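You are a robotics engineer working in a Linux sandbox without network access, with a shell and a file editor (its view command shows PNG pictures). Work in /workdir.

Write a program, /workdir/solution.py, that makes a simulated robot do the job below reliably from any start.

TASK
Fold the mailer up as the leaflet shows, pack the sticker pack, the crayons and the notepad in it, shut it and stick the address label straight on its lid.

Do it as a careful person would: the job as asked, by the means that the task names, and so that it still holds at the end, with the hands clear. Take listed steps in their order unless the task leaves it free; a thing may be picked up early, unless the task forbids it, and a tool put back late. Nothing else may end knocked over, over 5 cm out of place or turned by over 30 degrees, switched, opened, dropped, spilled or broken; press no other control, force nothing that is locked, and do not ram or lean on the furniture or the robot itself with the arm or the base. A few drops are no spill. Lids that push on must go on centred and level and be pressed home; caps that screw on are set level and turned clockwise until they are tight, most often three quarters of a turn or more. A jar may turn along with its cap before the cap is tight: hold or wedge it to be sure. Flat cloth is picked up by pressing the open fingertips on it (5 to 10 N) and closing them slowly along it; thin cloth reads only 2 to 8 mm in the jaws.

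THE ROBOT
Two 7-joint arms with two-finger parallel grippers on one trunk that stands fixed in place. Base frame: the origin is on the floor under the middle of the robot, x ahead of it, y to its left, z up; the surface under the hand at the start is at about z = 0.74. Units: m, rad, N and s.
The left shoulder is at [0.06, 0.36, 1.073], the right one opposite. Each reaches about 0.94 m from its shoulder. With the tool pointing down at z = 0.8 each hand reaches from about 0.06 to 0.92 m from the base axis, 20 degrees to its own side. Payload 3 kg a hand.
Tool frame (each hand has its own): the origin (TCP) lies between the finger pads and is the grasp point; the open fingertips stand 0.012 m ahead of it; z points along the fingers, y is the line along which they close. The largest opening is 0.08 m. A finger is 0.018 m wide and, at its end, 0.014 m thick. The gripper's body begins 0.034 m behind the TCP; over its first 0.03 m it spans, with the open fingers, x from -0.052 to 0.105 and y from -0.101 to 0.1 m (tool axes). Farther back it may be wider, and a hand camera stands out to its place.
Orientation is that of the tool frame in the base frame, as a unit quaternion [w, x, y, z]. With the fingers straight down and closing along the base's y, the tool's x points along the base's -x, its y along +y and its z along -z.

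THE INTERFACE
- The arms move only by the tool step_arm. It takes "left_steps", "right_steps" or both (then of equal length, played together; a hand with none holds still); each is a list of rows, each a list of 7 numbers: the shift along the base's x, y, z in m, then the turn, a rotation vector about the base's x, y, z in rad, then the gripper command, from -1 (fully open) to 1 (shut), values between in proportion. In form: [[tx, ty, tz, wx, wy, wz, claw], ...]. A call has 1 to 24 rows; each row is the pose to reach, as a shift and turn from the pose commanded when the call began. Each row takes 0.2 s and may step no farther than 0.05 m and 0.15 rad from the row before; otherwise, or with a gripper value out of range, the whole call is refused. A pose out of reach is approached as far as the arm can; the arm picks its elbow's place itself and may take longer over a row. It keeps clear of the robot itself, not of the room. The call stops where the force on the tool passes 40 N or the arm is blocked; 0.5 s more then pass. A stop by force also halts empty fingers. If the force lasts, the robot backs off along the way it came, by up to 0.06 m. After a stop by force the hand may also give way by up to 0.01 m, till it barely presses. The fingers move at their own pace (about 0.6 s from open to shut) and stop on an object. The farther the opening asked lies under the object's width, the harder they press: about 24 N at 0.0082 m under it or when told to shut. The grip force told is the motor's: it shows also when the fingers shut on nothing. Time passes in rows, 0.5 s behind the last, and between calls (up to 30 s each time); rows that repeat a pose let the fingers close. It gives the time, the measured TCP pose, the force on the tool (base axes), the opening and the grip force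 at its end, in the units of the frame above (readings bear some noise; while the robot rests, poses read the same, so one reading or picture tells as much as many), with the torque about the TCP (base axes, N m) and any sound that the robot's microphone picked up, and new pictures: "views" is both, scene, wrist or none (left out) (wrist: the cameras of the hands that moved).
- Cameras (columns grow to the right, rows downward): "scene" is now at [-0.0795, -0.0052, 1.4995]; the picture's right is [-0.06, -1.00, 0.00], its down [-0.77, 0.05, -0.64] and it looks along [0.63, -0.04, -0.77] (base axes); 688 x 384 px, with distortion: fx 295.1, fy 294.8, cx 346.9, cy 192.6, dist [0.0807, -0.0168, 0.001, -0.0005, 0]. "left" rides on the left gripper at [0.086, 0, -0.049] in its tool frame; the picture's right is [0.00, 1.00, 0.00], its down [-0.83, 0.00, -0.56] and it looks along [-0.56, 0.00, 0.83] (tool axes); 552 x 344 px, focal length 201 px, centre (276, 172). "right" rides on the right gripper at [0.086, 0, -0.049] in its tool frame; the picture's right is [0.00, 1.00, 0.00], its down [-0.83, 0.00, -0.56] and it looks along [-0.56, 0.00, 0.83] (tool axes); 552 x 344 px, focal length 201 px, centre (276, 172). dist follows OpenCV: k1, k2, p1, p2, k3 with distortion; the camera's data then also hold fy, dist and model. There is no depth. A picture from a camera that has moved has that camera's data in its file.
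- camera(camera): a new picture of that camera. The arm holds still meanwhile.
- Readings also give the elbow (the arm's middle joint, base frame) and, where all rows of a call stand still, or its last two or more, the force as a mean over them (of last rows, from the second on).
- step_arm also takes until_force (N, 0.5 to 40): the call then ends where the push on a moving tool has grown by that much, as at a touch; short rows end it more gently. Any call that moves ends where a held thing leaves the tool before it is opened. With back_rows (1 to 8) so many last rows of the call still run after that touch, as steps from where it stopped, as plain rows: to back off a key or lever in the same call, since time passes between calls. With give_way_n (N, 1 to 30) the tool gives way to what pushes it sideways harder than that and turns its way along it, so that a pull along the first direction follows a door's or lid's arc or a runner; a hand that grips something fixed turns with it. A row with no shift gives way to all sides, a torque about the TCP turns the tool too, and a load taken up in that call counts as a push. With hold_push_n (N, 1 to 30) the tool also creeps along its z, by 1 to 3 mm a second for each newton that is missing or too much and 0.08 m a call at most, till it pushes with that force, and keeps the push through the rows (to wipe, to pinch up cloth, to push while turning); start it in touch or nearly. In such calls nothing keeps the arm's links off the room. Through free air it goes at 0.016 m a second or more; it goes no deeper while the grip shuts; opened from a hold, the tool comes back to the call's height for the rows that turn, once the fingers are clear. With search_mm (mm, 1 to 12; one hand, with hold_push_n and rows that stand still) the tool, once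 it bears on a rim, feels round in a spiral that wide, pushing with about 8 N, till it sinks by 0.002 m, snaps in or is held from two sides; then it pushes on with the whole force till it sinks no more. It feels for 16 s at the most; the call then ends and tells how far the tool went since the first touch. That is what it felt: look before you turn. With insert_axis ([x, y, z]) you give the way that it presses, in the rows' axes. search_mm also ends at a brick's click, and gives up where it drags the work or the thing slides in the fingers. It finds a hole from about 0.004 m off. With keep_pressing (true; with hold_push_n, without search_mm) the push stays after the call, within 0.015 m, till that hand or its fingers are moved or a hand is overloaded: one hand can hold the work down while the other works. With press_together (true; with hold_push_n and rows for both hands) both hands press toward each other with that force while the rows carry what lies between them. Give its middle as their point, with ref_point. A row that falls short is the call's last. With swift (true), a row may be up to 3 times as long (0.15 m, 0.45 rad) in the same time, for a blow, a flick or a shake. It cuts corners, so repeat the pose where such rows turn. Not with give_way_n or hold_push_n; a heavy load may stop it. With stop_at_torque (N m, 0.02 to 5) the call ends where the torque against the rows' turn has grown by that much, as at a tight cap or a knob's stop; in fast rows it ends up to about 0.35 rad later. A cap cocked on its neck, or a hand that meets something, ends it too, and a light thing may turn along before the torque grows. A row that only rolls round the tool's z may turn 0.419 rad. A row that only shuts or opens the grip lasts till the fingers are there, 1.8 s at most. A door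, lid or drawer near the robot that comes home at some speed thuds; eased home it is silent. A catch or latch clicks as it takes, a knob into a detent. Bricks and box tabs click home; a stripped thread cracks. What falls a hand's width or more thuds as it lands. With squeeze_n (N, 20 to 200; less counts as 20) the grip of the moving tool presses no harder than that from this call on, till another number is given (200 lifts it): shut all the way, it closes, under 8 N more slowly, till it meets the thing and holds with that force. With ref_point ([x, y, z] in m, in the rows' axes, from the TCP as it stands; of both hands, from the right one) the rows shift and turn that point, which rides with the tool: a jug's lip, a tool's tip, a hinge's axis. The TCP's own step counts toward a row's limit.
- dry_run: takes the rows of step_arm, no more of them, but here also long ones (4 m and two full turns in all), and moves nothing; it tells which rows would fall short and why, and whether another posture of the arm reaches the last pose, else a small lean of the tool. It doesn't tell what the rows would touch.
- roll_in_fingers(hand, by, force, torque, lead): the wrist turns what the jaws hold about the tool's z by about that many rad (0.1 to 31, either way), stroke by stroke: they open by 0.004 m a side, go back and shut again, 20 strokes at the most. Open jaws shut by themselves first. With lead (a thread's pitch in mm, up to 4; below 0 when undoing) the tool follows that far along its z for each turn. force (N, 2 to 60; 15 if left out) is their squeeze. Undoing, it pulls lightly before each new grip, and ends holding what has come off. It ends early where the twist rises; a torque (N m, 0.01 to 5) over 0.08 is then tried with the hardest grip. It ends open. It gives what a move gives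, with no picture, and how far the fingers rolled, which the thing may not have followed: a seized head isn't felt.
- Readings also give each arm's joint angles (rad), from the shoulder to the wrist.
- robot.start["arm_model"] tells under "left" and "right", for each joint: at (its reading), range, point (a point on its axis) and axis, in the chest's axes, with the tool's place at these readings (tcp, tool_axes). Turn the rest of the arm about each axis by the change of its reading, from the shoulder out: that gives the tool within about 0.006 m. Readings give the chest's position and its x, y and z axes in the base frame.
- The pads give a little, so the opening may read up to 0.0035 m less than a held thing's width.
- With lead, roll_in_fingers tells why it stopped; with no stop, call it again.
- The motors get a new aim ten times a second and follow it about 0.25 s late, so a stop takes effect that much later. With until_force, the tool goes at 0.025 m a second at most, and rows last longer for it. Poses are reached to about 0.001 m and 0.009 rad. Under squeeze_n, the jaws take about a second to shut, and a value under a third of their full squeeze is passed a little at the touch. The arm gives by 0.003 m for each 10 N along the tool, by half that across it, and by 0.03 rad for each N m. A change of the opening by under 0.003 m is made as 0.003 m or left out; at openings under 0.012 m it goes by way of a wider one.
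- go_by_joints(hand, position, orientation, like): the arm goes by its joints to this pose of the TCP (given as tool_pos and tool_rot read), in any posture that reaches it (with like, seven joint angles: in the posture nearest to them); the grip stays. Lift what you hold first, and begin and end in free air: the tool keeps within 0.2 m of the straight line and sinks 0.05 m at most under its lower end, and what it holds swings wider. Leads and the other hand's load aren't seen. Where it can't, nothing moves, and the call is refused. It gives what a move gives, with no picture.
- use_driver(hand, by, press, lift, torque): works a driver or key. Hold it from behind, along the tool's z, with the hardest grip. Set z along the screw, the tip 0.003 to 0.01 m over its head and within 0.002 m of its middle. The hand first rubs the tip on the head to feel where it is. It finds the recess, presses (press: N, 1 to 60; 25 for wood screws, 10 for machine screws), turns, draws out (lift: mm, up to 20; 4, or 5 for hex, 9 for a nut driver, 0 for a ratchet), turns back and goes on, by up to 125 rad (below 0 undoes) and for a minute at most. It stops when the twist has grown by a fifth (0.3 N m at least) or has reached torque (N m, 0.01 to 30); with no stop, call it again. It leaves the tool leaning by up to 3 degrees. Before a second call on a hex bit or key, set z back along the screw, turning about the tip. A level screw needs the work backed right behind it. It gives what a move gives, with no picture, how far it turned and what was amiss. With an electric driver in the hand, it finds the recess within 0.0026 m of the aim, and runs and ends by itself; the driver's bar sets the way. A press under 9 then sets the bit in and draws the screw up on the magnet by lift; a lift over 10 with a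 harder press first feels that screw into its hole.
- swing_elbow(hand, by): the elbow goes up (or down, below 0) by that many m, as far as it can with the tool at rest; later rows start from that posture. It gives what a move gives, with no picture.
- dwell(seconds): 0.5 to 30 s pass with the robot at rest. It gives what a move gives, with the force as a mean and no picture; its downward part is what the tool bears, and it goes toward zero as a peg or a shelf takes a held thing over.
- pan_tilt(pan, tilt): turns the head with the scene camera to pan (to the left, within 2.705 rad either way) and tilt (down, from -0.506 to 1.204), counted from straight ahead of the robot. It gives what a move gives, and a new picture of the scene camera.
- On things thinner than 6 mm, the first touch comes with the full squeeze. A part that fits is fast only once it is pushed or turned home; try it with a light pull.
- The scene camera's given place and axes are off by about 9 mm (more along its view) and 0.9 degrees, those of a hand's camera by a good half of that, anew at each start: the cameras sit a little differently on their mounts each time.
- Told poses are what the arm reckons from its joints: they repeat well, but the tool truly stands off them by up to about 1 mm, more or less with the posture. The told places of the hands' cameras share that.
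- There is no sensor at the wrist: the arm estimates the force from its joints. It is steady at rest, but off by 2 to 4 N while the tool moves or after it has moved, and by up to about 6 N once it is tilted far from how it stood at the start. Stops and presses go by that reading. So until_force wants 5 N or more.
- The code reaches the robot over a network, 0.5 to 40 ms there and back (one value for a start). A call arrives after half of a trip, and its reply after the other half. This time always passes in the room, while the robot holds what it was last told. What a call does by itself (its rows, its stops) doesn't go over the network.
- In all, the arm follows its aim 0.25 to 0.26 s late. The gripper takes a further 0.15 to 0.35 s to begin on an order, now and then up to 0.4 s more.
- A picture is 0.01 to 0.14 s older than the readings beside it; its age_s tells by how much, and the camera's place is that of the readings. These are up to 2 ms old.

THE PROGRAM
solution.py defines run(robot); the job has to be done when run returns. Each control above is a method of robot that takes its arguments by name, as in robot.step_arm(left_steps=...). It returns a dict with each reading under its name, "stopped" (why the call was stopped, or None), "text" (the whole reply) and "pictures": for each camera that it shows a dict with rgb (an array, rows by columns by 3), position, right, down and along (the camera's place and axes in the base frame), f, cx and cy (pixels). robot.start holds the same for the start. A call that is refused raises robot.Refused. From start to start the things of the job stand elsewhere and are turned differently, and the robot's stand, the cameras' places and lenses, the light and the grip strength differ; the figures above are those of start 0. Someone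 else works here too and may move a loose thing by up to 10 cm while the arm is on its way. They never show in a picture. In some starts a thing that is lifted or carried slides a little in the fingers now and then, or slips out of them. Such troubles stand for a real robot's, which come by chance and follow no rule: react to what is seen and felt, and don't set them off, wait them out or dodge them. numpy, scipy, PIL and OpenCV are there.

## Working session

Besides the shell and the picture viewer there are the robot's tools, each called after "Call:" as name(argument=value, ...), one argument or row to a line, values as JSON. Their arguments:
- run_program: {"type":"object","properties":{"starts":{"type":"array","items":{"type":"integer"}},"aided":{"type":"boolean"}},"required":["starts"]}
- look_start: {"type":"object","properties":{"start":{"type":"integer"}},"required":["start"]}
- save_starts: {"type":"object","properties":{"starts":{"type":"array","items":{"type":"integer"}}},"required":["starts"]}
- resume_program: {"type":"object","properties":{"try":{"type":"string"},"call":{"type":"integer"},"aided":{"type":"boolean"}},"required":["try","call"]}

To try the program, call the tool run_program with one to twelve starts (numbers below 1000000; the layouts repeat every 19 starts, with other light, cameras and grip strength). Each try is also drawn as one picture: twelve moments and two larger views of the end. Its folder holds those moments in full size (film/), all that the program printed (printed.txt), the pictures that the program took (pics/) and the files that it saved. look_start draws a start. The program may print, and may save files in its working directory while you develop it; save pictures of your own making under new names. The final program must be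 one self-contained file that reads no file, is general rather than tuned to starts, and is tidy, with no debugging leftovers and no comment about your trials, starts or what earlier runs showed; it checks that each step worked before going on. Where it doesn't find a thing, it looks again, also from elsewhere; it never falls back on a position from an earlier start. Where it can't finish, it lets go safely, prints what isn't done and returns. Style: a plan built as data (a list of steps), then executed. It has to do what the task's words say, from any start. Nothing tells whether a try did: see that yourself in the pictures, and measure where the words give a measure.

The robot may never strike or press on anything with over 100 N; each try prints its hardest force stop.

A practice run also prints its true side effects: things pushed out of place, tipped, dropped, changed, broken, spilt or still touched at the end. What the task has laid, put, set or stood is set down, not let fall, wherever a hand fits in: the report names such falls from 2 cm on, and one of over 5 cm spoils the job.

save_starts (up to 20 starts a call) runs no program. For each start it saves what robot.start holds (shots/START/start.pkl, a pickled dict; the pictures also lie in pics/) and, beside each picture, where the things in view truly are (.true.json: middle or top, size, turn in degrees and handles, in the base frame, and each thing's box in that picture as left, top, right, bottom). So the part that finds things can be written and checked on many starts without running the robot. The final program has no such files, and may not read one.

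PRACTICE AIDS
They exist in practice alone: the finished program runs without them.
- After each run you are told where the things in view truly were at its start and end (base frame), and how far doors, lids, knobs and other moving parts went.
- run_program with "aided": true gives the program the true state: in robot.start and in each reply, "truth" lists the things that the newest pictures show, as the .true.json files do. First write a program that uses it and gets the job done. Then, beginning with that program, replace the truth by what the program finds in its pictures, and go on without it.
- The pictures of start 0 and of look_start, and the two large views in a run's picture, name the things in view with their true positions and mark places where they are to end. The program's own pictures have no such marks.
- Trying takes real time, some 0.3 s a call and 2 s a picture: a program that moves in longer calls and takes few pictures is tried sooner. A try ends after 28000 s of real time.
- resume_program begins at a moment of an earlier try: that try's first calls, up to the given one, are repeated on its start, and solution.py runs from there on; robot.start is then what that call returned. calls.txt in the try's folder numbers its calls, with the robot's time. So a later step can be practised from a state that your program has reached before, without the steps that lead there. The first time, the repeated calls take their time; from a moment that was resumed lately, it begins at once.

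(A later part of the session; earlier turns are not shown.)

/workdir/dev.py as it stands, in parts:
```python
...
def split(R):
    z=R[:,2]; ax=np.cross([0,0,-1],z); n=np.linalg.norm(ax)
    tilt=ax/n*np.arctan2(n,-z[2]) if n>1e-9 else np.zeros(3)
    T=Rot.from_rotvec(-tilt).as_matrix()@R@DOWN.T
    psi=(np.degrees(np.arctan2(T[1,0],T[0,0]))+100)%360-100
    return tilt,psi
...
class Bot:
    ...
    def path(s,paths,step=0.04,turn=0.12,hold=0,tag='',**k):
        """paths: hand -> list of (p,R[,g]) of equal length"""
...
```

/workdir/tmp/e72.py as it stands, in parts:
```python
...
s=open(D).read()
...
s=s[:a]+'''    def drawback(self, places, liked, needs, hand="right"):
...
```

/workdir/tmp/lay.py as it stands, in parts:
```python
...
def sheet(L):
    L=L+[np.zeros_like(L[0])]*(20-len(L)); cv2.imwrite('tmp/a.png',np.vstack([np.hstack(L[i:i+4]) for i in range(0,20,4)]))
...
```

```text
truly, at the start (base frame, m): mailer middle [0.488, -0.034, 0.741], turned 25.0 degrees; sticker pack middle [0.719, 0.373, 0.752], turned 128.0 degrees; mailer inside top [0.486, -0.03, 0.743], turned 25.0 degrees; crayons middle [0.656, 0.324, 0.753], turned 129.0 degrees; notepad middle [0.783, 0.422, 0.752], turned 126.0 degrees; address label middle [0.603, -0.288, 0.815], turned -103.0 degrees; mailer front wall middle [0.525, -0.113, 0.741], turned to 0.0 degrees (shut 90.0, open 0.0); label feeder middle [0.644, -0.297, 0.777], turned -103.0 degrees; mailer left front ear middle [0.415, -0.164, 0.741], turned to -0.0 degrees (shut 90.0, open 0.0); mailer right front ear middle [0.634, -0.062, 0.741], turned to -0.0 degrees (shut 90.0, open 0.0); mailer left outer wall middle [0.372, -0.088, 0.741], turned to -0.0 degrees (shut 90.0, open 0.0); mailer right lid wing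 middle [0.512, 0.171, 0.741], turned to 0.0 degrees (shut 90.0, open 0.0); mailer right outer wall middle [0.604, 0.02, 0.741], turned to -0.0 degrees (shut 90.0, open 0.0); mailer tuck flap middle [0.38, 0.199, 0.741], turned to -0.0 degrees (shut 90.0, open 0.0); mailer left wall top middle [0.343, -0.101, 0.741], turned to -0.0 degrees (shut 90.0, open 0.0); mailer right wall top middle [0.633, 0.033, 0.741], turned to 0.0 degrees (shut 90.0, open 0.0)
truly, at the end (base frame, m): address label middle [0.457, -0.029, 0.799], turned -89.0 degrees; mailer left wall top middle [0.451, 0.085, 0.8], turned to 88.9 degrees (shut 90.0, open 0.0); mailer right wall top middle [0.455, -0.106, 0.8], turned to 87.9 degrees (shut 90.0, open 0.0); label feeder middle [0.644, -0.297, 0.777], turned -103.0 degrees; mailer left outer wall middle [0.451, 0.088, 0.771], turned to 89.5 degrees (shut 90.0, open 0.0); mailer right outer wall middle [0.455, -0.109, 0.771], turned to 89.5 degrees (shut 90.0, open 0.0); mailer left inner wall middle [0.451, 0.081, 0.771], turned to 90.4 degrees (shut 90.0, open 0.0); mailer right inner wall middle [0.455, -0.102, 0.771], turned to 91.3 degrees (shut 90.0, open 0.0); order tray middle [0.716, 0.37, 0.745], turned 128.0 degrees; mailer lid middle [0.454, -0.01, 0.797], turned to 91.5 degrees (shut 90.0, open 0.0); mailer front wall middle [0.394, -0.012, 0.77], turned to 89.4 degrees (shut 90.0, open 0.0); mailer tuck flap middle [0.397, -0.012, 0.769], turned to 88.0 degrees (shut 90.0, open 0.0)
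truly, parts that move: mailer front wall turns from 90 (shut) to 0 (open) degrees: 0 at the start, -4.1 to 135.1 on the way, 89.4 at the end; mailer left front ear turns from 90 (shut) to 0 (open) degrees: -0 at the start, -1.7 to 149.5 on the way, 89.5 at the end; mailer right front ear turns from 90 (shut) to 0 (open) degrees: -0 at the start, -1.7 to 149.9 on the way, 89.5 at the end; mailer left outer wall turns from 90 (shut) to 0 (open) degrees: -0 at the start, -0.1 to 90.4 on the way, 89.5 at the end; mailer right lid wing turns from 90 (shut) to 0 (open) degrees: 0 at the start, -9.4 to 167.7 on the way, 88.9 at the end; mailer right outer wall turns from 90 (shut) to 0 (open) degrees: -0 at the start, -0.4 to 90.4 on the way, 89.5 at the end; mailer tuck flap turns from 90 (shut) to 0 (open) degrees: -0 at the start, -0.1 to 119.3 on the way, 88 at the end; mailer left wall top turns from 90 (shut) to 0 (open) degrees: -0 at the start, -0 to 89.9 on the way, 88.9 at the end
The mailer is packed, shut and labelled.

start 118: the program ran to its end; ended at 844 s after 632 calls; force stops 0; side effects: none; picture: runs/080_start118/film.png
truly, at the start (base frame, m): mailer middle [0.489, -0.088, 0.741], turned -140.0 degrees; sticker pack middle [0.639, 0.292, 0.752], turned -155.0 degrees; mailer inside top [0.491, -0.091, 0.743], turned -140.0 degrees; crayons middle [0.672, 0.22, 0.753], turned -153.0 degrees; notepad middle [0.604, 0.365, 0.752], turned -157.0 degrees; address label middle [0.511, -0.447, 0.815], turned -80.0 degrees; mailer right lid wing middle [0.518, -0.292, 0.741], turned to 0.0 degrees (shut 90.0, open 0.0); mailer lid middle [0.6, -0.222, 0.741], turned to -0.0 degrees (shut 90.0, open 0.0); mailer right back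 ear middle [0.451, -0.232, 0.741], turned to 0.0 degrees (shut 90.0, open 0.0); mailer back wall middle [0.545, -0.156, 0.741], turned to -0.0 degrees (shut 90.0, open 0.0); mailer tuck flap middle [0.653, -0.286, 0.741], turned to -0.0 degrees (shut 90.0, open 0.0); label feeder middle [0.552, -0.44, 0.777], turned -80.0 degrees; order tray middle [0.639, 0.291, 0.745], turned -155.0 degrees; mailer right outer wall middle [0.391, -0.17, 0.741], turned to -0.0 degrees (shut 90.0, open 0.0); mailer left lid wing middle [0.684, -0.154, 0.741], turned to 0.0 degrees (shut 90.0, open 0.0); mailer right wall top middle [0.366, -0.19, 0.741], turned to 0.0 degrees (shut 90.0, open 0.0)
truly, at the end (base frame, m): address label middle [0.478, -0.076, 0.799], turned -94.0 degrees; label feeder middle [0.553, -0.44, 0.777], turned -80.0 degrees; mailer right wall top middle [0.47, -0.152, 0.8], turned to 88.8 degrees (shut 90.0, open 0.0); mailer left wall top middle [0.482, 0.038, 0.8], turned to 87.3 degrees (shut 90.0, open 0.0); mailer right outer wall middle [0.469, -0.155, 0.771], turned to 89.5 degrees (shut 90.0, open 0.0); mailer left outer wall middle [0.482, 0.042, 0.771], turned to 89.5 degrees (shut 90.0, open 0.0); order tray middle [0.639, 0.291, 0.745], turned -155.0 degrees; mailer right inner wall middle [0.47, -0.148, 0.771], turned to 90.5 degrees (shut 90.0, open 0.0); mailer left inner wall middle [0.481, 0.035, 0.771], turned to 92.0 degrees (shut 90.0, open 0.0); mailer lid middle [0.476, -0.057, 0.797], turned to 91.5 degrees (shut 90.0, open 0.0); mailer front wall middle [0.416, -0.053, 0.77], turned to 89.3 degrees (shut 90.0, open 0.0)
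truly, parts that move: mailer right lid wing turns from 90 (shut) to 0 (open) degrees: 0 at the start, -8.3 to 165.9 on the way, 88.9 at the end; mailer lid turns from 90 (shut) to 0 (open) degrees: -0 at the start, -8.5 to 91.5 on the way, 91.5 at the end; mailer right back ear turns from 90 (shut) to 0 (open) degrees: 0 at the start, -1 to 158.8 on the way, 89.5 at the end; mailer back wall turns from 90 (shut) to 0 (open) degrees: -0 at the start, -1.6 to 141 on the way, 90.8 at the end; mailer tuck flap turns from 90 (shut) to 0 (open) degrees: -0 at the start, -0.1 to 118.5 on the way, 88 at the end; mailer right outer wall turns from 90 (shut) to 0 (open) degrees: -0 at the start, -0.1 to 90.3 on the way, 89.5 at the end; mailer left lid wing turns from 90 (shut) to 0 (open) degrees: 0 at the start, -1 to 170.3 on the way, 89.6 at the end; mailer right wall top turns from 90 (shut) to 0 (open) degrees: 0 at the start, 0 to 99.1 on the way, 88.8 at the end
The mailer is packed, shut and labelled.

start 119: the program ran to its end; ended at 871 s after 638 calls; force stops 0; side effects: none; picture: runs/080_start119/film.png
truly, at the start (base frame, m): mailer middle [0.436, -0.17, 0.741], turned -72.0 degrees; sticker pack middle [0.489, 0.199, 0.752], turned -135.0 degrees; mailer inside top [0.44, -0.168, 0.743], turned -72.0 degrees; crayons middle [0.544, 0.143, 0.753], turned -134.0 degrees; notepad middle [0.432, 0.257, 0.752], turned -137.0 degrees; address label middle [0.475, -0.448, 0.815], turned -114.0 degrees; order tray middle [0.489, 0.199, 0.745], turned -135.0 degrees; label feeder middle [0.513, -0.465, 0.777], turned -114.0 degrees; mailer right back ear middle [0.557, -0.257, 0.741], turned to 0.0 degrees (shut 90.0, open 0.0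); mailer right inner wall middle [0.497, -0.351, 0.741], turned to 0.0 degrees (shut 90.0, open 0.0); mailer right wall top middle [0.487, -0.321, 0.741], turned to 0.0 degrees (shut 90.0, open 0.0); mailer right outer wall middle [0.476, -0.291, 0.741], turned to -0.0 degrees (shut 90.0, open 0.0); mailer right lid wing middle [0.637, -0.217, 0.741], turned to 0.0 degrees (shut 90.0, open 0.0); mailer right front ear middle [0.392, -0.312, 0.741], turned to -0.0 degrees (shut 90.0, open 0.0); mailer leaflet middle [0.82, -0.192, 0.873], turned -107.0 degrees; mailer back wall middle [0.52, -0.142, 0.741], turned to -0.0 degrees (shut 90.0, open 0.0)
truly, at the end (base frame, m): address label middle [0.473, -0.077, 0.799], turned -87.0 degrees; label feeder middle [0.513, -0.465, 0.777], turned -114.0 degrees; order tray middle [0.494, 0.205, 0.745], turned -132.0 degrees; mailer right wall top middle [0.475, -0.155, 0.8], turned to 88.5 degrees (shut 90.0, open 0.0); mailer left wall top middle [0.468, 0.035, 0.8], turned to 88.1 degrees (shut 90.0, open 0.0); mailer right outer wall middle [0.475, -0.158, 0.771], turned to 89.5 degrees (shut 90.0, open 0.0); mailer left outer wall middle [0.468, 0.039, 0.771], turned to 89.5 degrees (shut 90.0, open 0.0); mailer right inner wall middle [0.475, -0.151, 0.771], turned to 90.8 degrees (shut 90.0, open 0.0); mailer left inner wall middle [0.468, 0.031, 0.771], turned to 91.2 degrees (shut 90.0, open 0.0); mailer lid middle [0.472, -0.06, 0.797], turned to 91.5 degrees (shut 90.0, open 0.0); mailer front wall middle [0.412, -0.062, 0.77], turned to 89.3 degrees (shut 90.0, open 0.0)
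truly, parts that move: mailer right back ear turns from 90 (shut) to 0 (open) degrees: 0 at the start, -1 to 159.3 on the way, 89.5 at the end; mailer right inner wall turns from 90 (shut) to 0 (open) degrees: 0 at the start, -0.1 to 107.2 on the way, 90.8 at the end; mailer right wall top turns from 90 (shut) to 0 (open) degrees: 0 at the start, 0 to 99 on the way, 88.5 at the end; mailer right outer wall turns from 90 (shut) to 0 (open) degrees: -0 at the start, -0 to 90.4 on the way, 89.5 at the end; mailer right lid wing turns from 90 (shut) to 0 (open) degrees: 0 at the start, -10.9 to 168.4 on the way, 88.9 at the end; mailer right front ear turns from 90 (shut) to 0 (open) degrees: -0 at the start, -0.1 to 149.9 on the way, 89.5 at the end; mailer back wall turns from 90 (shut) to 0 (open) degrees: -0 at the start, -0.8 to 140.9 on the way, 90.8 at the end; mailer front wall turns from 90 (shut) to 0 (open) degrees: 0 at the start, -3.6 to 133.7 on the way, 89.3 at the end
The mailer is packed, shut and labelled.

start 120: the program ran to its end; ended at 766 s after 585 calls; force stops 0; side effects: none; picture: runs/080_start120/film.png
truly, at the start (base frame, m): mailer middle [0.511, 0.018, 0.741], turned -114.0 degrees; sticker pack middle [0.68, 0.324, 0.752], turned -148.0 degrees; mailer inside top [0.515, 0.016, 0.743], turned -114.0 degrees; crayons middle [0.722, 0.258, 0.753], turned -146.0 degrees; notepad middle [0.637, 0.393, 0.752], turned -149.0 degrees; address label middle [0.583, -0.407, 0.815], turned -58.0 degrees; mailer right lid wing middle [0.629, -0.152, 0.741], turned to 0.0 degrees (shut 90.0, open 0.0); mailer right back ear middle [0.542, -0.128, 0.741], turned to 0.0 degrees (shut 90.0, open 0.0); mailer lid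 middle [0.671, -0.052, 0.741], turned to -0.0 degrees (shut 90.0, open 0.0); mailer back wall middle [0.592, -0.018, 0.741], turned to -0.0 degrees (shut 90.0, open 0.0); mailer right outer wall middle [0.46, -0.099, 0.741], turned to -0.0 degrees (shut 90.0, open 0.0); mailer tuck flap middle [0.747, -0.086, 0.741], turned to -0.0 degrees (shut 90.0, open 0.0); mailer right wall top middle [0.447, -0.129, 0.741], turned to 0.0 degrees (shut 90.0, open 0.0); mailer right inner wall middle [0.434, -0.158, 0.741], turned to 0.0 degrees (shut 90.0, open 0.0); mailer left lid wing middle [0.716, 0.046, 0.741], turned to 0.0 degrees (shut 90.0, open 0.0); mailer left back ear middle [0.639, 0.094, 0.741], turned to 0.0 degrees (shut 90.0, open 0.0)
truly, at the end (base frame, m): address label middle [0.477, -0.058, 0.799], turned -89.0 degrees; label feeder middle [0.619, -0.385, 0.777], turned -58.0 degrees; mailer left wall top middle [0.47, 0.056, 0.8], turned to 89.2 degrees (shut 90.0, open 0.0); mailer right wall top middle [0.474, -0.135, 0.8], turned to 89.4 degrees (shut 90.0, open 0.0); mailer left outer wall middle [0.47, 0.059, 0.771], turned to 89.5 degrees (shut 90.0, open 0.0); mailer right outer wall middle [0.474, -0.138, 0.771], turned to 89.5 degrees (shut 90.0, open 0.0); mailer right inner wall middle [0.474, -0.131, 0.771], turned to 89.9 degrees (shut 90.0, open 0.0); mailer left inner wall middle [0.47, 0.052, 0.771], turned to 90.1 degrees (shut 90.0, open 0.0); order tray middle [0.684, 0.318, 0.745], turned -148.0 degrees; mailer lid middle [0.473, -0.039, 0.797], turned to 91.5 degrees (shut 90.0, open 0.0); mailer front wall middle [0.413, -0.041, 0.77], turned to 89.4 degrees (shut 90.0, open 0.0); mailer back wall middle [0.531, -0.038, 0.771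], turned to 90.8 degrees (shut 90.0, open 0.0)
truly, parts that move: mailer right lid wing turns from 90 (shut) to 0 (open) degrees: 0 at the start, -10.4 to 169.9 on the way, 89 at the end; mailer right back ear turns from 90 (shut) to 0 (open) degrees: 0 at the start, -0.9 to 159 on the way, 89.5 at the end; mailer lid turns from 90 (shut) to 0 (open) degrees: -0 at the start, -7.9 to 91.5 on the way, 91.5 at the end; mailer back wall turns from 90 (shut) to 0 (open) degrees: -0 at the start, -1.9 to 141.1 on the way, 90.8 at the end; mailer right outer wall turns from 90 (shut) to 0 (open) degrees: -0 at the start, -0.1 to 90.4 on the way, 89.5 at the end; mailer tuck flap turns from 90 (shut) to 0 (open) degrees: -0 at the start, -0.4 to 118.2 on the way, 88 at the end; mailer right wall top turns from 90 (shut) to 0 (open) degrees: 0 at the start, 0 to 99.3 on the way, 89.4 at the end; mailer right inner wall turns from 90 (shut) to 0 (open) degrees: 0 at the start, 0 to 109.2 on the way, 89.9 at the end
The mailer is packed, shut and labelled.

start 121: the program ran to its end; ended at 818 s after 619 calls; force stops 0; side effects: none; picture: runs/080_start121/film.png
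truly, at the start (base frame, m): mailer middle [0.511, -0.109, 0.741], turned -101.0 degrees; sticker pack middle [0.568, 0.203, 0.752], turned 77.0 degrees; mailer inside top [0.515, -0.109, 0.743], turned -101.0 degrees; crayons middle [0.491, 0.22, 0.753], turned 79.0 degrees; notepad middle [0.648, 0.185, 0.752], turned 76.0 degrees; address label middle [0.579, -0.402, 0.815], turned -101.0 degrees; mailer right lid wing middle [0.663, -0.248, 0.741], turned to 0.0 degrees (shut 90.0, open 0.0); mailer right back ear middle [0.573, -0.244, 0.741], turned to 0.0 degrees (shut 90.0, open 0.0); mailer lid middle [0.682, -0.142, 0.741], turned to -0.0 degrees (shut 90.0, open 0.0); label feeder middle [0.619, -0.41, 0.777], turned -101.0 degrees; mailer back wall middle [0.598, -0.125, 0.741], turned to -0.0 degrees (shut 90.0, open 0.0); mailer tuck flap middle [0.764, -0.158, 0.741], turned to -0.0 degrees (shut 90.0, open 0.0); order tray middle [0.567, 0.203, 0.745], turned 77.0 degrees; mailer right outer wall middle [0.487, -0.234, 0.741], turned to -0.0 degrees (shut 90.0, open 0.0); mailer right wall top middle [0.481, -0.266, 0.741], turned to 0.0 degrees (shut 90.0, open 0.0); mailer leaflet middle [0.91, -0.165, 0.873], turned -109.0 degrees
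truly, at the end (base frame, m): address label middle [0.476, -0.112, 0.799], turned -93.0 degrees; order tray middle [0.568, 0.203, 0.745], turned 77.0 degrees; label feeder middle [0.62, -0.41, 0.777], turned -101.0 degrees; mailer right wall top middle [0.468, -0.192, 0.8], turned to 87.8 degrees (shut 90.0, open 0.0); mailer right outer wall middle [0.468, -0.195, 0.771], turned to 89.5 degrees (shut 90.0, open 0.0); mailer right inner wall middle [0.468, -0.188, 0.771], turned to 91.5 degrees (shut 90.0, open 0.0); mailer left wall top middle [0.479, -0.002, 0.8], turned to 84.3 degrees (shut 90.0, open 0.0); mailer left outer wall middle [0.479, 0.002, 0.771], turned to 89.5 degrees (shut 90.0, open 0.0); mailer left inner wall middle [0.479, -0.005, 0.772], turned to 95.0 degrees (shut 90.0, open 0.0); mailer lid middle [0.474, -0.097, 0.797], turned to 91.5 degrees (shut 90.0, open 0.0); mailer front wall middle [0.414, -0.093, 0.77], turned to 89.3 degrees (shut 90.0, open 0.0)
truly, parts that move: mailer right lid wing turns from 90 (shut) to 0 (open) degrees: 0 at the start, -9.6 to 168.2 on the way, 89 at the end; mailer right back ear turns from 90 (shut) to 0 (open) degrees: 0 at the start, -11.4 to 157.8 on the way, 89.5 at the end; mailer lid turns from 90 (shut) to 0 (open) degrees: -0 at the start, -8.6 to 91.5 on the way, 91.5 at the end; mailer back wall turns from 90 (shut) to 0 (open) degrees: -0 at the start, -0.5 to 141.4 on the way, 90.8 at the end; mailer tuck flap turns from 90 (shut) to 0 (open) degrees: -0 at the start, -0.2 to 118.2 on the way, 88 at the end; mailer right outer wall turns from 90 (shut) to 0 (open) degrees: -0 at the start, -0.1 to 90.4 on the way, 89.5 at the end; mailer right wall top turns from 90 (shut) to 0 (open)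 degrees: 0 at the start, -0.4 to 99.1 on the way, 87.8 at the end; mailer right inner wall turns from 90 (shut) to 0 (open) degrees: 0 at the start, 0 to 107.3 on the way, 91.5 at the end
The mailer is packed, shut and labelled.

start 122: the program ran to its end; ended at 816 s after 609 calls; force stops 0; side effects: none; picture: runs/080_start122/film.png
truly, at the start (base frame, m): mailer middle [0.491, -0.141, 0.741], turned -57.0 degrees; sticker pack middle [0.554, 0.26, 0.752], turned 98.0 degrees; mailer inside top [0.494, -0.139, 0.743], turned -57.0 degrees; crayons middle [0.475, 0.249, 0.753], turned 99.0 degrees; notepad middle [0.634, 0.271, 0.752], turned 96.0 degrees; address label middle [0.567, -0.448, 0.815], turned -118.0 degrees; order tray middle [0.553, 0.26, 0.745], turned 98.0 degrees; mailer right front ear middle [0.485, -0.29, 0.741], turned to -0.0 degrees (shut 90.0, open 0.0); mailer left lid wing middle [0.578, 0.046, 0.741], turned to 0.0 degrees (shut 90.0, open 0.0); mailer right outer wall middle [0.561, -0.248, 0.741], turned to -0.0 degrees (shut 90.0, open 0.0); mailer front wall middle [0.417, -0.189, 0.741], turned to 0.0 degrees (shut 90.0, open 0.0); mailer right wall top middle [0.579, -0.275, 0.741], turned to 0.0 degrees (shut 90.0, open 0.0); mailer right inner wall middle [0.596, -0.301, 0.741], turned to 0.0 degrees (shut 90.0, open 0.0); mailer left back ear middle [0.497, 0.008, 0.741], turned to 0.0 degrees (shut 90.0, open 0.0); mailer right back ear middle [0.63, -0.195, 0.741], turned to 0.0 degrees (shut 90.0, open 0.0); mailer tuck flap middle [0.705, 0.0, 0.741], turned to -0.0 degrees (shut 90.0, open 0.0)
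truly, at the end (base frame, m): address label middle [0.478, -0.059, 0.799], turned -88.0 degrees; order tray middle [0.553, 0.26, 0.745], turned 98.0 degrees; label feeder middle [0.604, -0.467, 0.777], turned -118.0 degrees; mailer right wall top middle [0.477, -0.137, 0.8], turned to 88.0 degrees (shut 90.0, open 0.0); mailer left wall top middle [0.472, 0.054, 0.8], turned to 83.4 degrees (shut 90.0, open 0.0); mailer right outer wall middle [0.477, -0.14, 0.771], turned to 89.5 degrees (shut 90.0, open 0.0); mailer left outer wall middle [0.472, 0.057, 0.771], turned to 89.6 degrees (shut 90.0, open 0.0); mailer left inner wall middle [0.472, 0.05, 0.772], turned to 95.8 degrees (shut 90.0, open 0.0); mailer right inner wall middle [0.477, -0.133, 0.771], turned to 91.3 degrees (shut 90.0, open 0.0); mailer lid middle [0.475, -0.042, 0.797], turned to 91.5 degrees (shut 90.0, open 0.0); mailer front wall middle [0.415, -0.043, 0.77], turned to 89.4 degrees (shut 90.0, open 0.0)
truly, parts that move: mailer right front ear turns from 90 (shut) to 0 (open) degrees: -0 at the start, -1.9 to 149.6 on the way, 89.5 at the end; mailer left lid wing turns from 90 (shut) to 0 (open) degrees: 0 at the start, -1.1 to 168.2 on the way, 89 at the end; mailer right outer wall turns from 90 (shut) to 0 (open) degrees: -0 at the start, -0.1 to 90.4 on the way, 89.5 at the end; mailer front wall turns from 90 (shut) to 0 (open) degrees: 0 at the start, -4.2 to 135.2 on the way, 89.4 at the end; mailer right wall top turns from 90 (shut) to 0 (open) degrees: 0 at the start, 0 to 99.3 on the way, 88 at the end; mailer right inner wall turns from 90 (shut) to 0 (open) degrees: 0 at the start, -0.2 to 109.7 on the way, 91.3 at the end; mailer left back ear turns from 90 (shut) to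 0 (open) degrees: 0 at the start, -10.5 to 158.2 on the way, 89.5 at the end; mailer right back ear turns from 90 (shut) to 0 (open) degrees: 0 at the start, -1.1 to 159.3 on the way, 89.5 at the end
The mailer is packed, shut and labelled.

start 123: the program ran to its end; ended at 798 s after 605 calls; force stops 0; side effects: none; picture: runs/080_start123/film.png
truly, at the start (base frame, m): mailer middle [0.446, -0.116, 0.741], turned -67.0 degrees; sticker pack middle [0.495, 0.363, 0.752], turned -124.0 degrees; mailer inside top [0.45, -0.114, 0.743], turned -67.0 degrees; crayons middle [0.56, 0.319, 0.753], turned -122.0 degrees; notepad middle [0.427, 0.407, 0.752], turned -125.0 degrees; address label middle [0.554, -0.387, 0.815], turned -74.0 degrees; mailer right outer wall middle [0.495, -0.234, 0.741], turned to -0.0 degrees (shut 90.0, open 0.0); mailer back wall middle [0.528, -0.082, 0.741], turned to -0.0 degrees (shut 90.0, open 0.0); mailer right back ear middle [0.573, -0.194, 0.741], turned to 0.0 degrees (shut 90.0, open 0.0); mailer right wall top middle [0.508, -0.264, 0.741], turned to 0.0 degrees (shut 90.0, open 0.0); mailer front wall middle [0.365, -0.15, 0.741], turned to 0.0 degrees (shut 90.0, open 0.0); mailer right front ear middle [0.413, -0.261, 0.741], turned to -0.0 degrees (shut 90.0, open 0.0); order tray middle [0.495, 0.362, 0.745], turned -124.0 degrees; mailer right inner wall middle [0.52, -0.293, 0.741], turned to 0.0 degrees (shut 90.0, open 0.0); mailer lid middle [0.607, -0.049, 0.741], turned to -0.0 degrees (shut 90.0, open 0.0); mailer right lid wing middle [0.65, -0.148, 0.741], turned to 0.0 degrees (shut 90.0, open 0.0)
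truly, at the end (base frame, m): address label middle [0.476, -0.033, 0.799], turned -89.0 degrees; order tray middle [0.495, 0.362, 0.745], turned -124.0 degrees; label feeder middle [0.595, -0.375, 0.777], turned -74.0 degrees; mailer left wall top middle [0.471, 0.08, 0.8], turned to 88.0 degrees (shut 90.0, open 0.0); mailer right wall top middle [0.475, -0.111, 0.8], turned to 88.5 degrees (shut 90.0, open 0.0); mailer left outer wall middle [0.471, 0.083, 0.771], turned to 89.5 degrees (shut 90.0, open 0.0); mailer right outer wall middle [0.475, -0.114, 0.771], turned to 89.5 degrees (shut 90.0, open 0.0); mailer left inner wall middle [0.471, 0.076, 0.771], turned to 91.3 degrees (shut 90.0, open 0.0); mailer right inner wall middle [0.475, -0.107, 0.771], turned to 90.8 degrees (shut 90.0, open 0.0); mailer lid middle [0.473, -0.016, 0.797], turned to 91.5 degrees (shut 90.0, open 0.0); mailer front wall middle [0.413, -0.017, 0.77], turned to 89.4 degrees (shut 90.0, open 0.0)
truly, parts that move: mailer right outer wall turns from 90 (shut) to 0 (open) degrees: -0 at the start, -0.1 to 90.4 on the way, 89.5 at the end; mailer back wall turns from 90 (shut) to 0 (open) degrees: -0 at the start, -1.2 to 141.2 on the way, 90.8 at the end; mailer right back ear turns from 90 (shut) to 0 (open) degrees: 0 at the start, -10.9 to 157.9 on the way, 89.5 at the end; mailer right wall top turns from 90 (shut) to 0 (open) degrees: 0 at the start, -0.5 to 99.2 on the way, 88.5 at the end; mailer front wall turns from 90 (shut) to 0 (open) degrees: 0 at the start, -4.2 to 134.8 on the way, 89.4 at the end; mailer right front ear turns from 90 (shut) to 0 (open) degrees: -0 at the start, -1.2 to 149 on the way, 89.5 at the end; mailer right inner wall turns from 90 (shut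) to 0 (open) degrees: 0 at the start, -0.1 to 107.5 on the way, 90.8 at the end; mailer lid turns from 90 (shut) to 0 (open) degrees: -0 at the start, -8.6 to 91.5 on the way, 91.5 at the end
The mailer is packed, shut and labelled.

start 124: the program ran to its end; ended at 779 s after 587 calls; force stops 0; side effects: none; picture: runs/080_start124/film.png
truly, at the start (base frame, m): mailer middle [0.515, -0.077, 0.741], turned -82.0 degrees; sticker pack middle [0.506, 0.29, 0.752], turned -164.0 degrees; mailer inside top [0.519, -0.076, 0.743], turned -82.0 degrees; crayons middle [0.528, 0.214, 0.753], turned -162.0 degrees; notepad middle [0.484, 0.368, 0.752], turned -166.0 degrees; address label middle [0.578, -0.478, 0.815], turned -67.0 degrees; mailer right wall top middle [0.538, -0.235, 0.741], turned to 0.0 degrees (shut 90.0, open 0.0); mailer right outer wall middle [0.533, -0.203, 0.741], turned to -0.0 degrees (shut 90.0, open 0.0); mailer right inner wall middle [0.542, -0.266, 0.741], turned to 0.0 degrees (shut 90.0, open 0.0); mailer right front ear middle [0.446, -0.209, 0.741], turned to -0.0 degrees (shut 90.0, open 0.0); order tray middle [0.507, 0.289, 0.745], turned -164.0 degrees; mailer right back ear middle [0.618, -0.184, 0.741], turned to 0.0 degrees (shut 90.0, open 0.0); mailer left inner wall middle [0.487, 0.113, 0.741], turned to 0.0 degrees (shut 90.0, open 0.0); mailer front wall middle [0.428, -0.089, 0.741], turned to 0.0 degrees (shut 90.0, open 0.0); mailer left wall top middle [0.492, 0.081, 0.741], turned to 0.0 degrees (shut 90.0, open 0.0); mailer left back ear middle [0.583, 0.056, 0.741], turned to 0.0 degrees (shut 90.0, open 0.0)
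truly, at the end (base frame, m): address label middle [0.473, -0.093, 0.799], turned -89.0 degrees; order tray middle [0.507, 0.289, 0.745], turned -164.0 degrees; label feeder middle [0.617, -0.462, 0.777], turned -67.0 degrees; mailer right wall top middle [0.475, -0.172, 0.8], turned to 88.5 degrees (shut 90.0, open 0.0); mailer right outer wall middle [0.475, -0.175, 0.771], turned to 89.5 degrees (shut 90.0, open 0.0); mailer left wall top middle [0.472, 0.019, 0.8], turned to 84.7 degrees (shut 90.0, open 0.0); mailer right inner wall middle [0.475, -0.168, 0.771], turned to 90.8 degrees (shut 90.0, open 0.0); mailer left outer wall middle [0.472, 0.022, 0.771], turned to 89.5 degrees (shut 90.0, open 0.0); mailer left inner wall middle [0.472, 0.015, 0.772], turned to 94.6 degrees (shut 90.0, open 0.0); mailer lid middle [0.474, -0.077, 0.797], turned to 91.5 degrees (shut 90.0, open 0.0); mailer front wall middle [0.414, -0.078, 0.77], turned to 89.4 degrees (shut 90.0, open 0.0)
truly, parts that move: mailer right wall top turns from 90 (shut) to 0 (open) degrees: 0 at the start, 0 to 99.2 on the way, 88.5 at the end; mailer right outer wall turns from 90 (shut) to 0 (open) degrees: -0 at the start, -0 to 90.4 on the way, 89.5 at the end; mailer right inner wall turns from 90 (shut) to 0 (open) degrees: 0 at the start, -0.2 to 108 on the way, 90.8 at the end; mailer right front ear turns from 90 (shut) to 0 (open) degrees: -0 at the start, -0.4 to 151.2 on the way, 89.5 at the end; mailer right back ear turns from 90 (shut) to 0 (open) degrees: 0 at the start, -1.1 to 158.9 on the way, 89.5 at the end; mailer left inner wall turns from 90 (shut) to 0 (open) degrees: 0 at the start, 0 to 110.2 on the way, 94.6 at the end; mailer front wall turns from 90 (shut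) to 0 (open) degrees: 0 at the start, -5.7 to 134.3 on the way, 89.4 at the end; mailer left wall top turns from 90 (shut) to 0 (open) degrees: 0 at the start, -0.3 to 88.9 on the way, 84.7 at the end
The mailer is packed, shut and labelled.

start 125: the program ran to its end; ended at 813 s after 615 calls; force stops 0; side effects: none; picture: runs/080_start125/film.png
truly, at the start (base frame, m): mailer middle [0.506, -0.071, 0.741], turned -89.0 degrees; sticker pack middle [0.72, 0.276, 0.752], turned -53.0 degrees; mailer inside top [0.51, -0.071, 0.743], turned -89.0 degrees; crayons middle [0.784, 0.323, 0.753], turned -52.0 degrees; notepad middle [0.656, 0.227, 0.752], turned -55.0 degrees; address label middle [0.578, -0.403, 0.815], turned -104.0 degrees; mailer right outer wall middle [0.508, -0.199, 0.741], turned to -0.0 degrees (shut 90.0, open 0.0); mailer right wall top middle [0.509, -0.231, 0.741], turned to 0.0 degrees (shut 90.0, open 0.0); mailer right front ear middle [0.421, -0.194, 0.741], turned to -0.0 degrees (shut 90.0, open 0.0); mailer right back ear middle [0.595, -0.191, 0.741], turned to 0.0 degrees (shut 90.0, open 0.0); mailer left inner wall middle [0.503, 0.12, 0.741], turned to 0.0 degrees (shut 90.0, open 0.0); mailer right inner wall middle [0.509, -0.263, 0.741], turned to 0.0 degrees (shut 90.0, open 0.0); mailer front wall middle [0.418, -0.073, 0.741], turned to 0.0 degrees (shut 90.0, open 0.0); mailer back wall middle [0.594, -0.07, 0.741], turned to -0.0 degrees (shut 90.0, open 0.0); mailer left wall top middle [0.503, 0.088, 0.741], turned to 0.0 degrees (shut 90.0, open 0.0); mailer left outer wall middle [0.504, 0.056, 0.741], turned to -0.0 degrees (shut 90.0, open 0.0)
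truly, at the end (base frame, m): address label middle [0.472, -0.064, 0.799], turned -96.0 degrees; label feeder middle [0.62, -0.413, 0.777], turned -104.0 degrees; mailer right wall top middle [0.463, -0.141, 0.8], turned to 88.7 degrees (shut 90.0, open 0.0); mailer left wall top middle [0.48, 0.049, 0.8], turned to 86.6 degrees (shut 90.0, open 0.0); mailer right outer wall middle [0.462, -0.144, 0.771], turned to 89.5 degrees (shut 90.0, open 0.0); mailer left outer wall middle [0.481, 0.052, 0.771], turned to 89.5 degrees (shut 90.0, open 0.0); mailer right inner wall middle [0.463, -0.137, 0.771], turned to 90.6 degrees (shut 90.0, open 0.0); mailer right lid wing middle [0.464, -0.133, 0.776], turned to 89.0 degrees (shut 90.0, open 0.0); mailer left inner wall middle [0.48, 0.045, 0.771], turned to 92.7 degrees (shut 90.0, open 0.0); order tray middle [0.721, 0.276, 0.745], turned -53.0 degrees; mailer lid middle [0.472, -0.046, 0.797], turned to 91.5 degrees (shut 90.0, open 0.0); mailer front wall middle [0.413, -0.041, 0.77], turned to 89.4 degrees (shut 90.0, open 0.0); mailer tuck flap middle [0.416, -0.041, 0.769], turned to 88.0 degrees (shut 90.0, open 0.0)
truly, parts that move: mailer right outer wall turns from 90 (shut) to 0 (open) degrees: -0 at the start, -0 to 90.4 on the way, 89.5 at the end; mailer right wall top turns from 90 (shut) to 0 (open) degrees: 0 at the start, 0 to 99 on the way, 88.7 at the end; mailer right front ear turns from 90 (shut) to 0 (open) degrees: -0 at the start, -0 to 152.6 on the way, 89.5 at the end; mailer right back ear turns from 90 (shut) to 0 (open) degrees: 0 at the start, -1 to 157.5 on the way, 89.5 at the end; mailer left inner wall turns from 90 (shut) to 0 (open) degrees: 0 at the start, 0 to 110.9 on the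 way, 92.7 at the end; mailer right inner wall turns from 90 (shut) to 0 (open) degrees: 0 at the start, -0.1 to 107.8 on the way, 90.6 at the end; mailer front wall turns from 90 (shut) to 0 (open) degrees: 0 at the start, -3.4 to 133.1 on the way, 89.4 at the end; mailer back wall turns from 90 (shut) to 0 (open) degrees: -0 at the start, -0.6 to 141.5 on the way, 90.8 at the end
The mailer is packed, shut and labelled.
```

View /workdir/runs/080_start114/film.png

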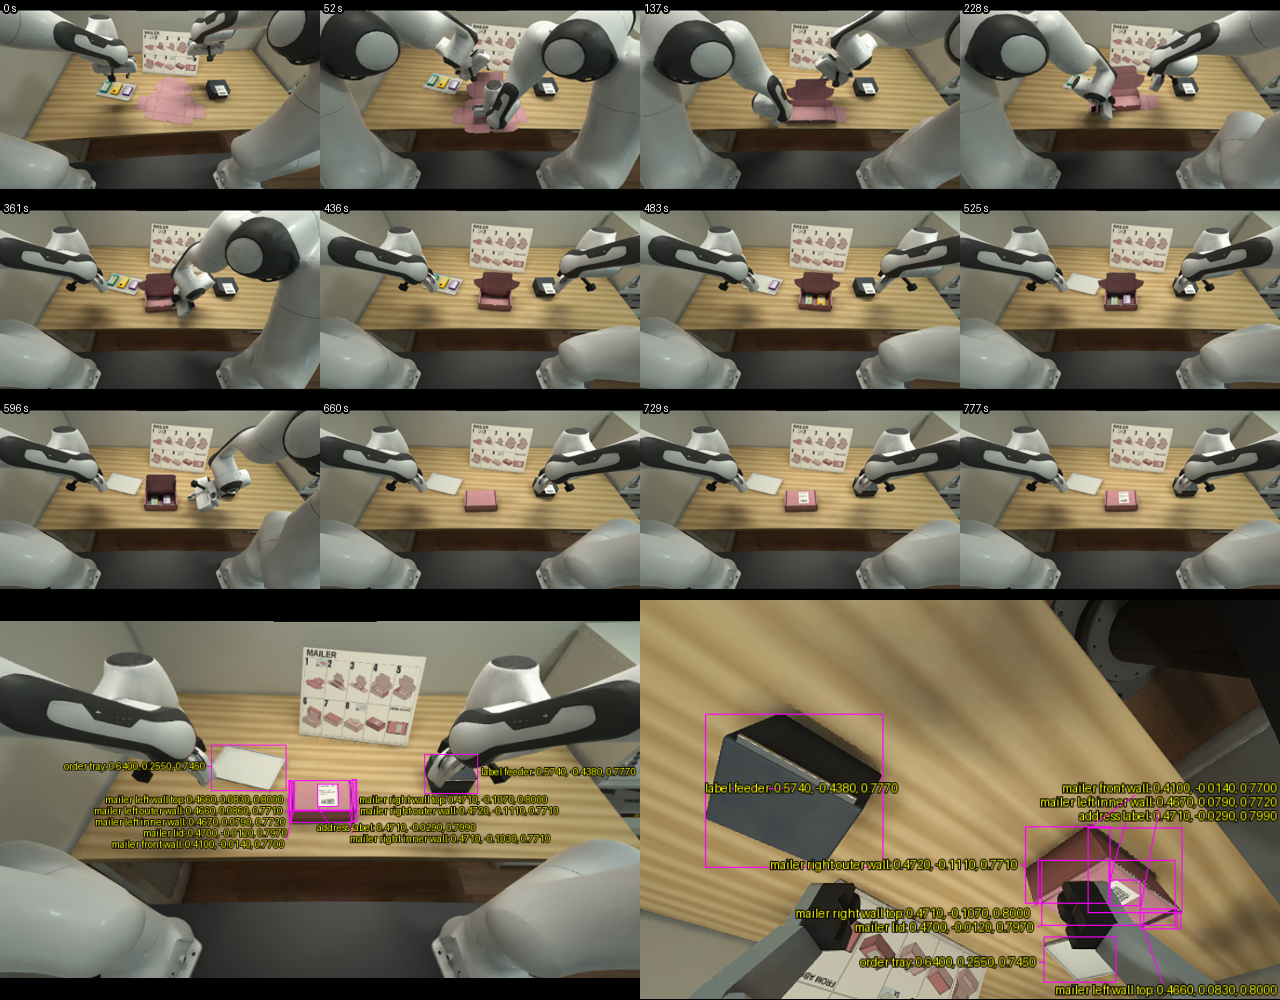

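```bash
cd /workdir && ls runs/080_start114 runs/080_start114/film && ls runs/080_start114/pics | tail -12 && cp solution.py solution_080.py && cat runs/080*/printed.txt
```

```text
runs/080_start114:
calls.txt
film
film.png
pics
printed.txt
solution.py

runs/080_start114/film:
00_0s.png
01_52s.png
02_137s.png
03_228s.png
04_361s.png
05_436s.png
06_483s.png
07_525s.png
08_596s.png
09_660s.png
10_729s.png
11_777s.png
570_right.json
570_right.png
611_left.json
611_left.png
613_left.json
613_left.png
616_scene.json
616_scene.png
617_left.json
617_left.png
618_right.json
618_right.png
The mailer is packed, shut and labelled.
The mailer is packed, shut and labelled.
The mailer is packed, shut and labelled.
The mailer is packed, shut and labelled.
The mailer is packed, shut and labelled.
The mailer is packed, shut and labelled.
The mailer is packed, shut and labelled.
The mailer is packed, shut and labelled.
The mailer is packed, shut and labelled.
The mailer is packed, shut and labelled.
The mailer is packed, shut and labelled.
The mailer is packed, shut and labelled.
```

```bash
cd /workdir && cat > sheet.py <<'EOF'
import sys,glob,os,json,numpy as np,cv2
run=sys.argv[1]
rows=[]
for d in sorted(glob.glob(f'runs/{run}_start*'),key=lambda s:int(s.split('start')[1])):
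    lefts=sorted(glob.glob(d+'/pics/*_left.png'),key=lambda p:int(os.path.basename(p).split('_')[0]))
    # label close-up: last left picture taken from low above the lid; packed view: the last one taken from over the open box
    def pos(p):
        j=json.load(open(p[:-4]+'.json')); return j
    info=[(p,pos(p)) for p in lefts]
    lab=[p for p,j in info if j['position'][2]<1.0][-1]
    def purple(p):
        im=cv2.imread(p).astype(float); b,g,r=cv2.split(im)
        return ((b>1.14*g+4)&(b>1.05*r)&(r>g+2)).sum()
    cand=[p for p,j in info if j['position'][2]<0.97 and purple(p)>300]
    pk=cand[-1] if cand else lab
    ims=[cv2.resize(cv2.imread(p),(320,200),interpolation=cv2.INTER_AREA) for p in (pk,lab)]
    im=np.hstack(ims); cv2.putText(im,d.split('start')[1],(4,16),0,0.6,(0,255,255),2)
    rows.append(im)
while len(rows)%2: rows.append(np.zeros_like(rows[0]))
cv2.imwrite('tmp/sheet.png',np.vstack([np.hstack(rows[i:i+2]) for i in range(0,len(rows),2)]))
EOF
python3 sheet.py 080; ls runs/080_start114/pics | wc -l
```

```text
296
```

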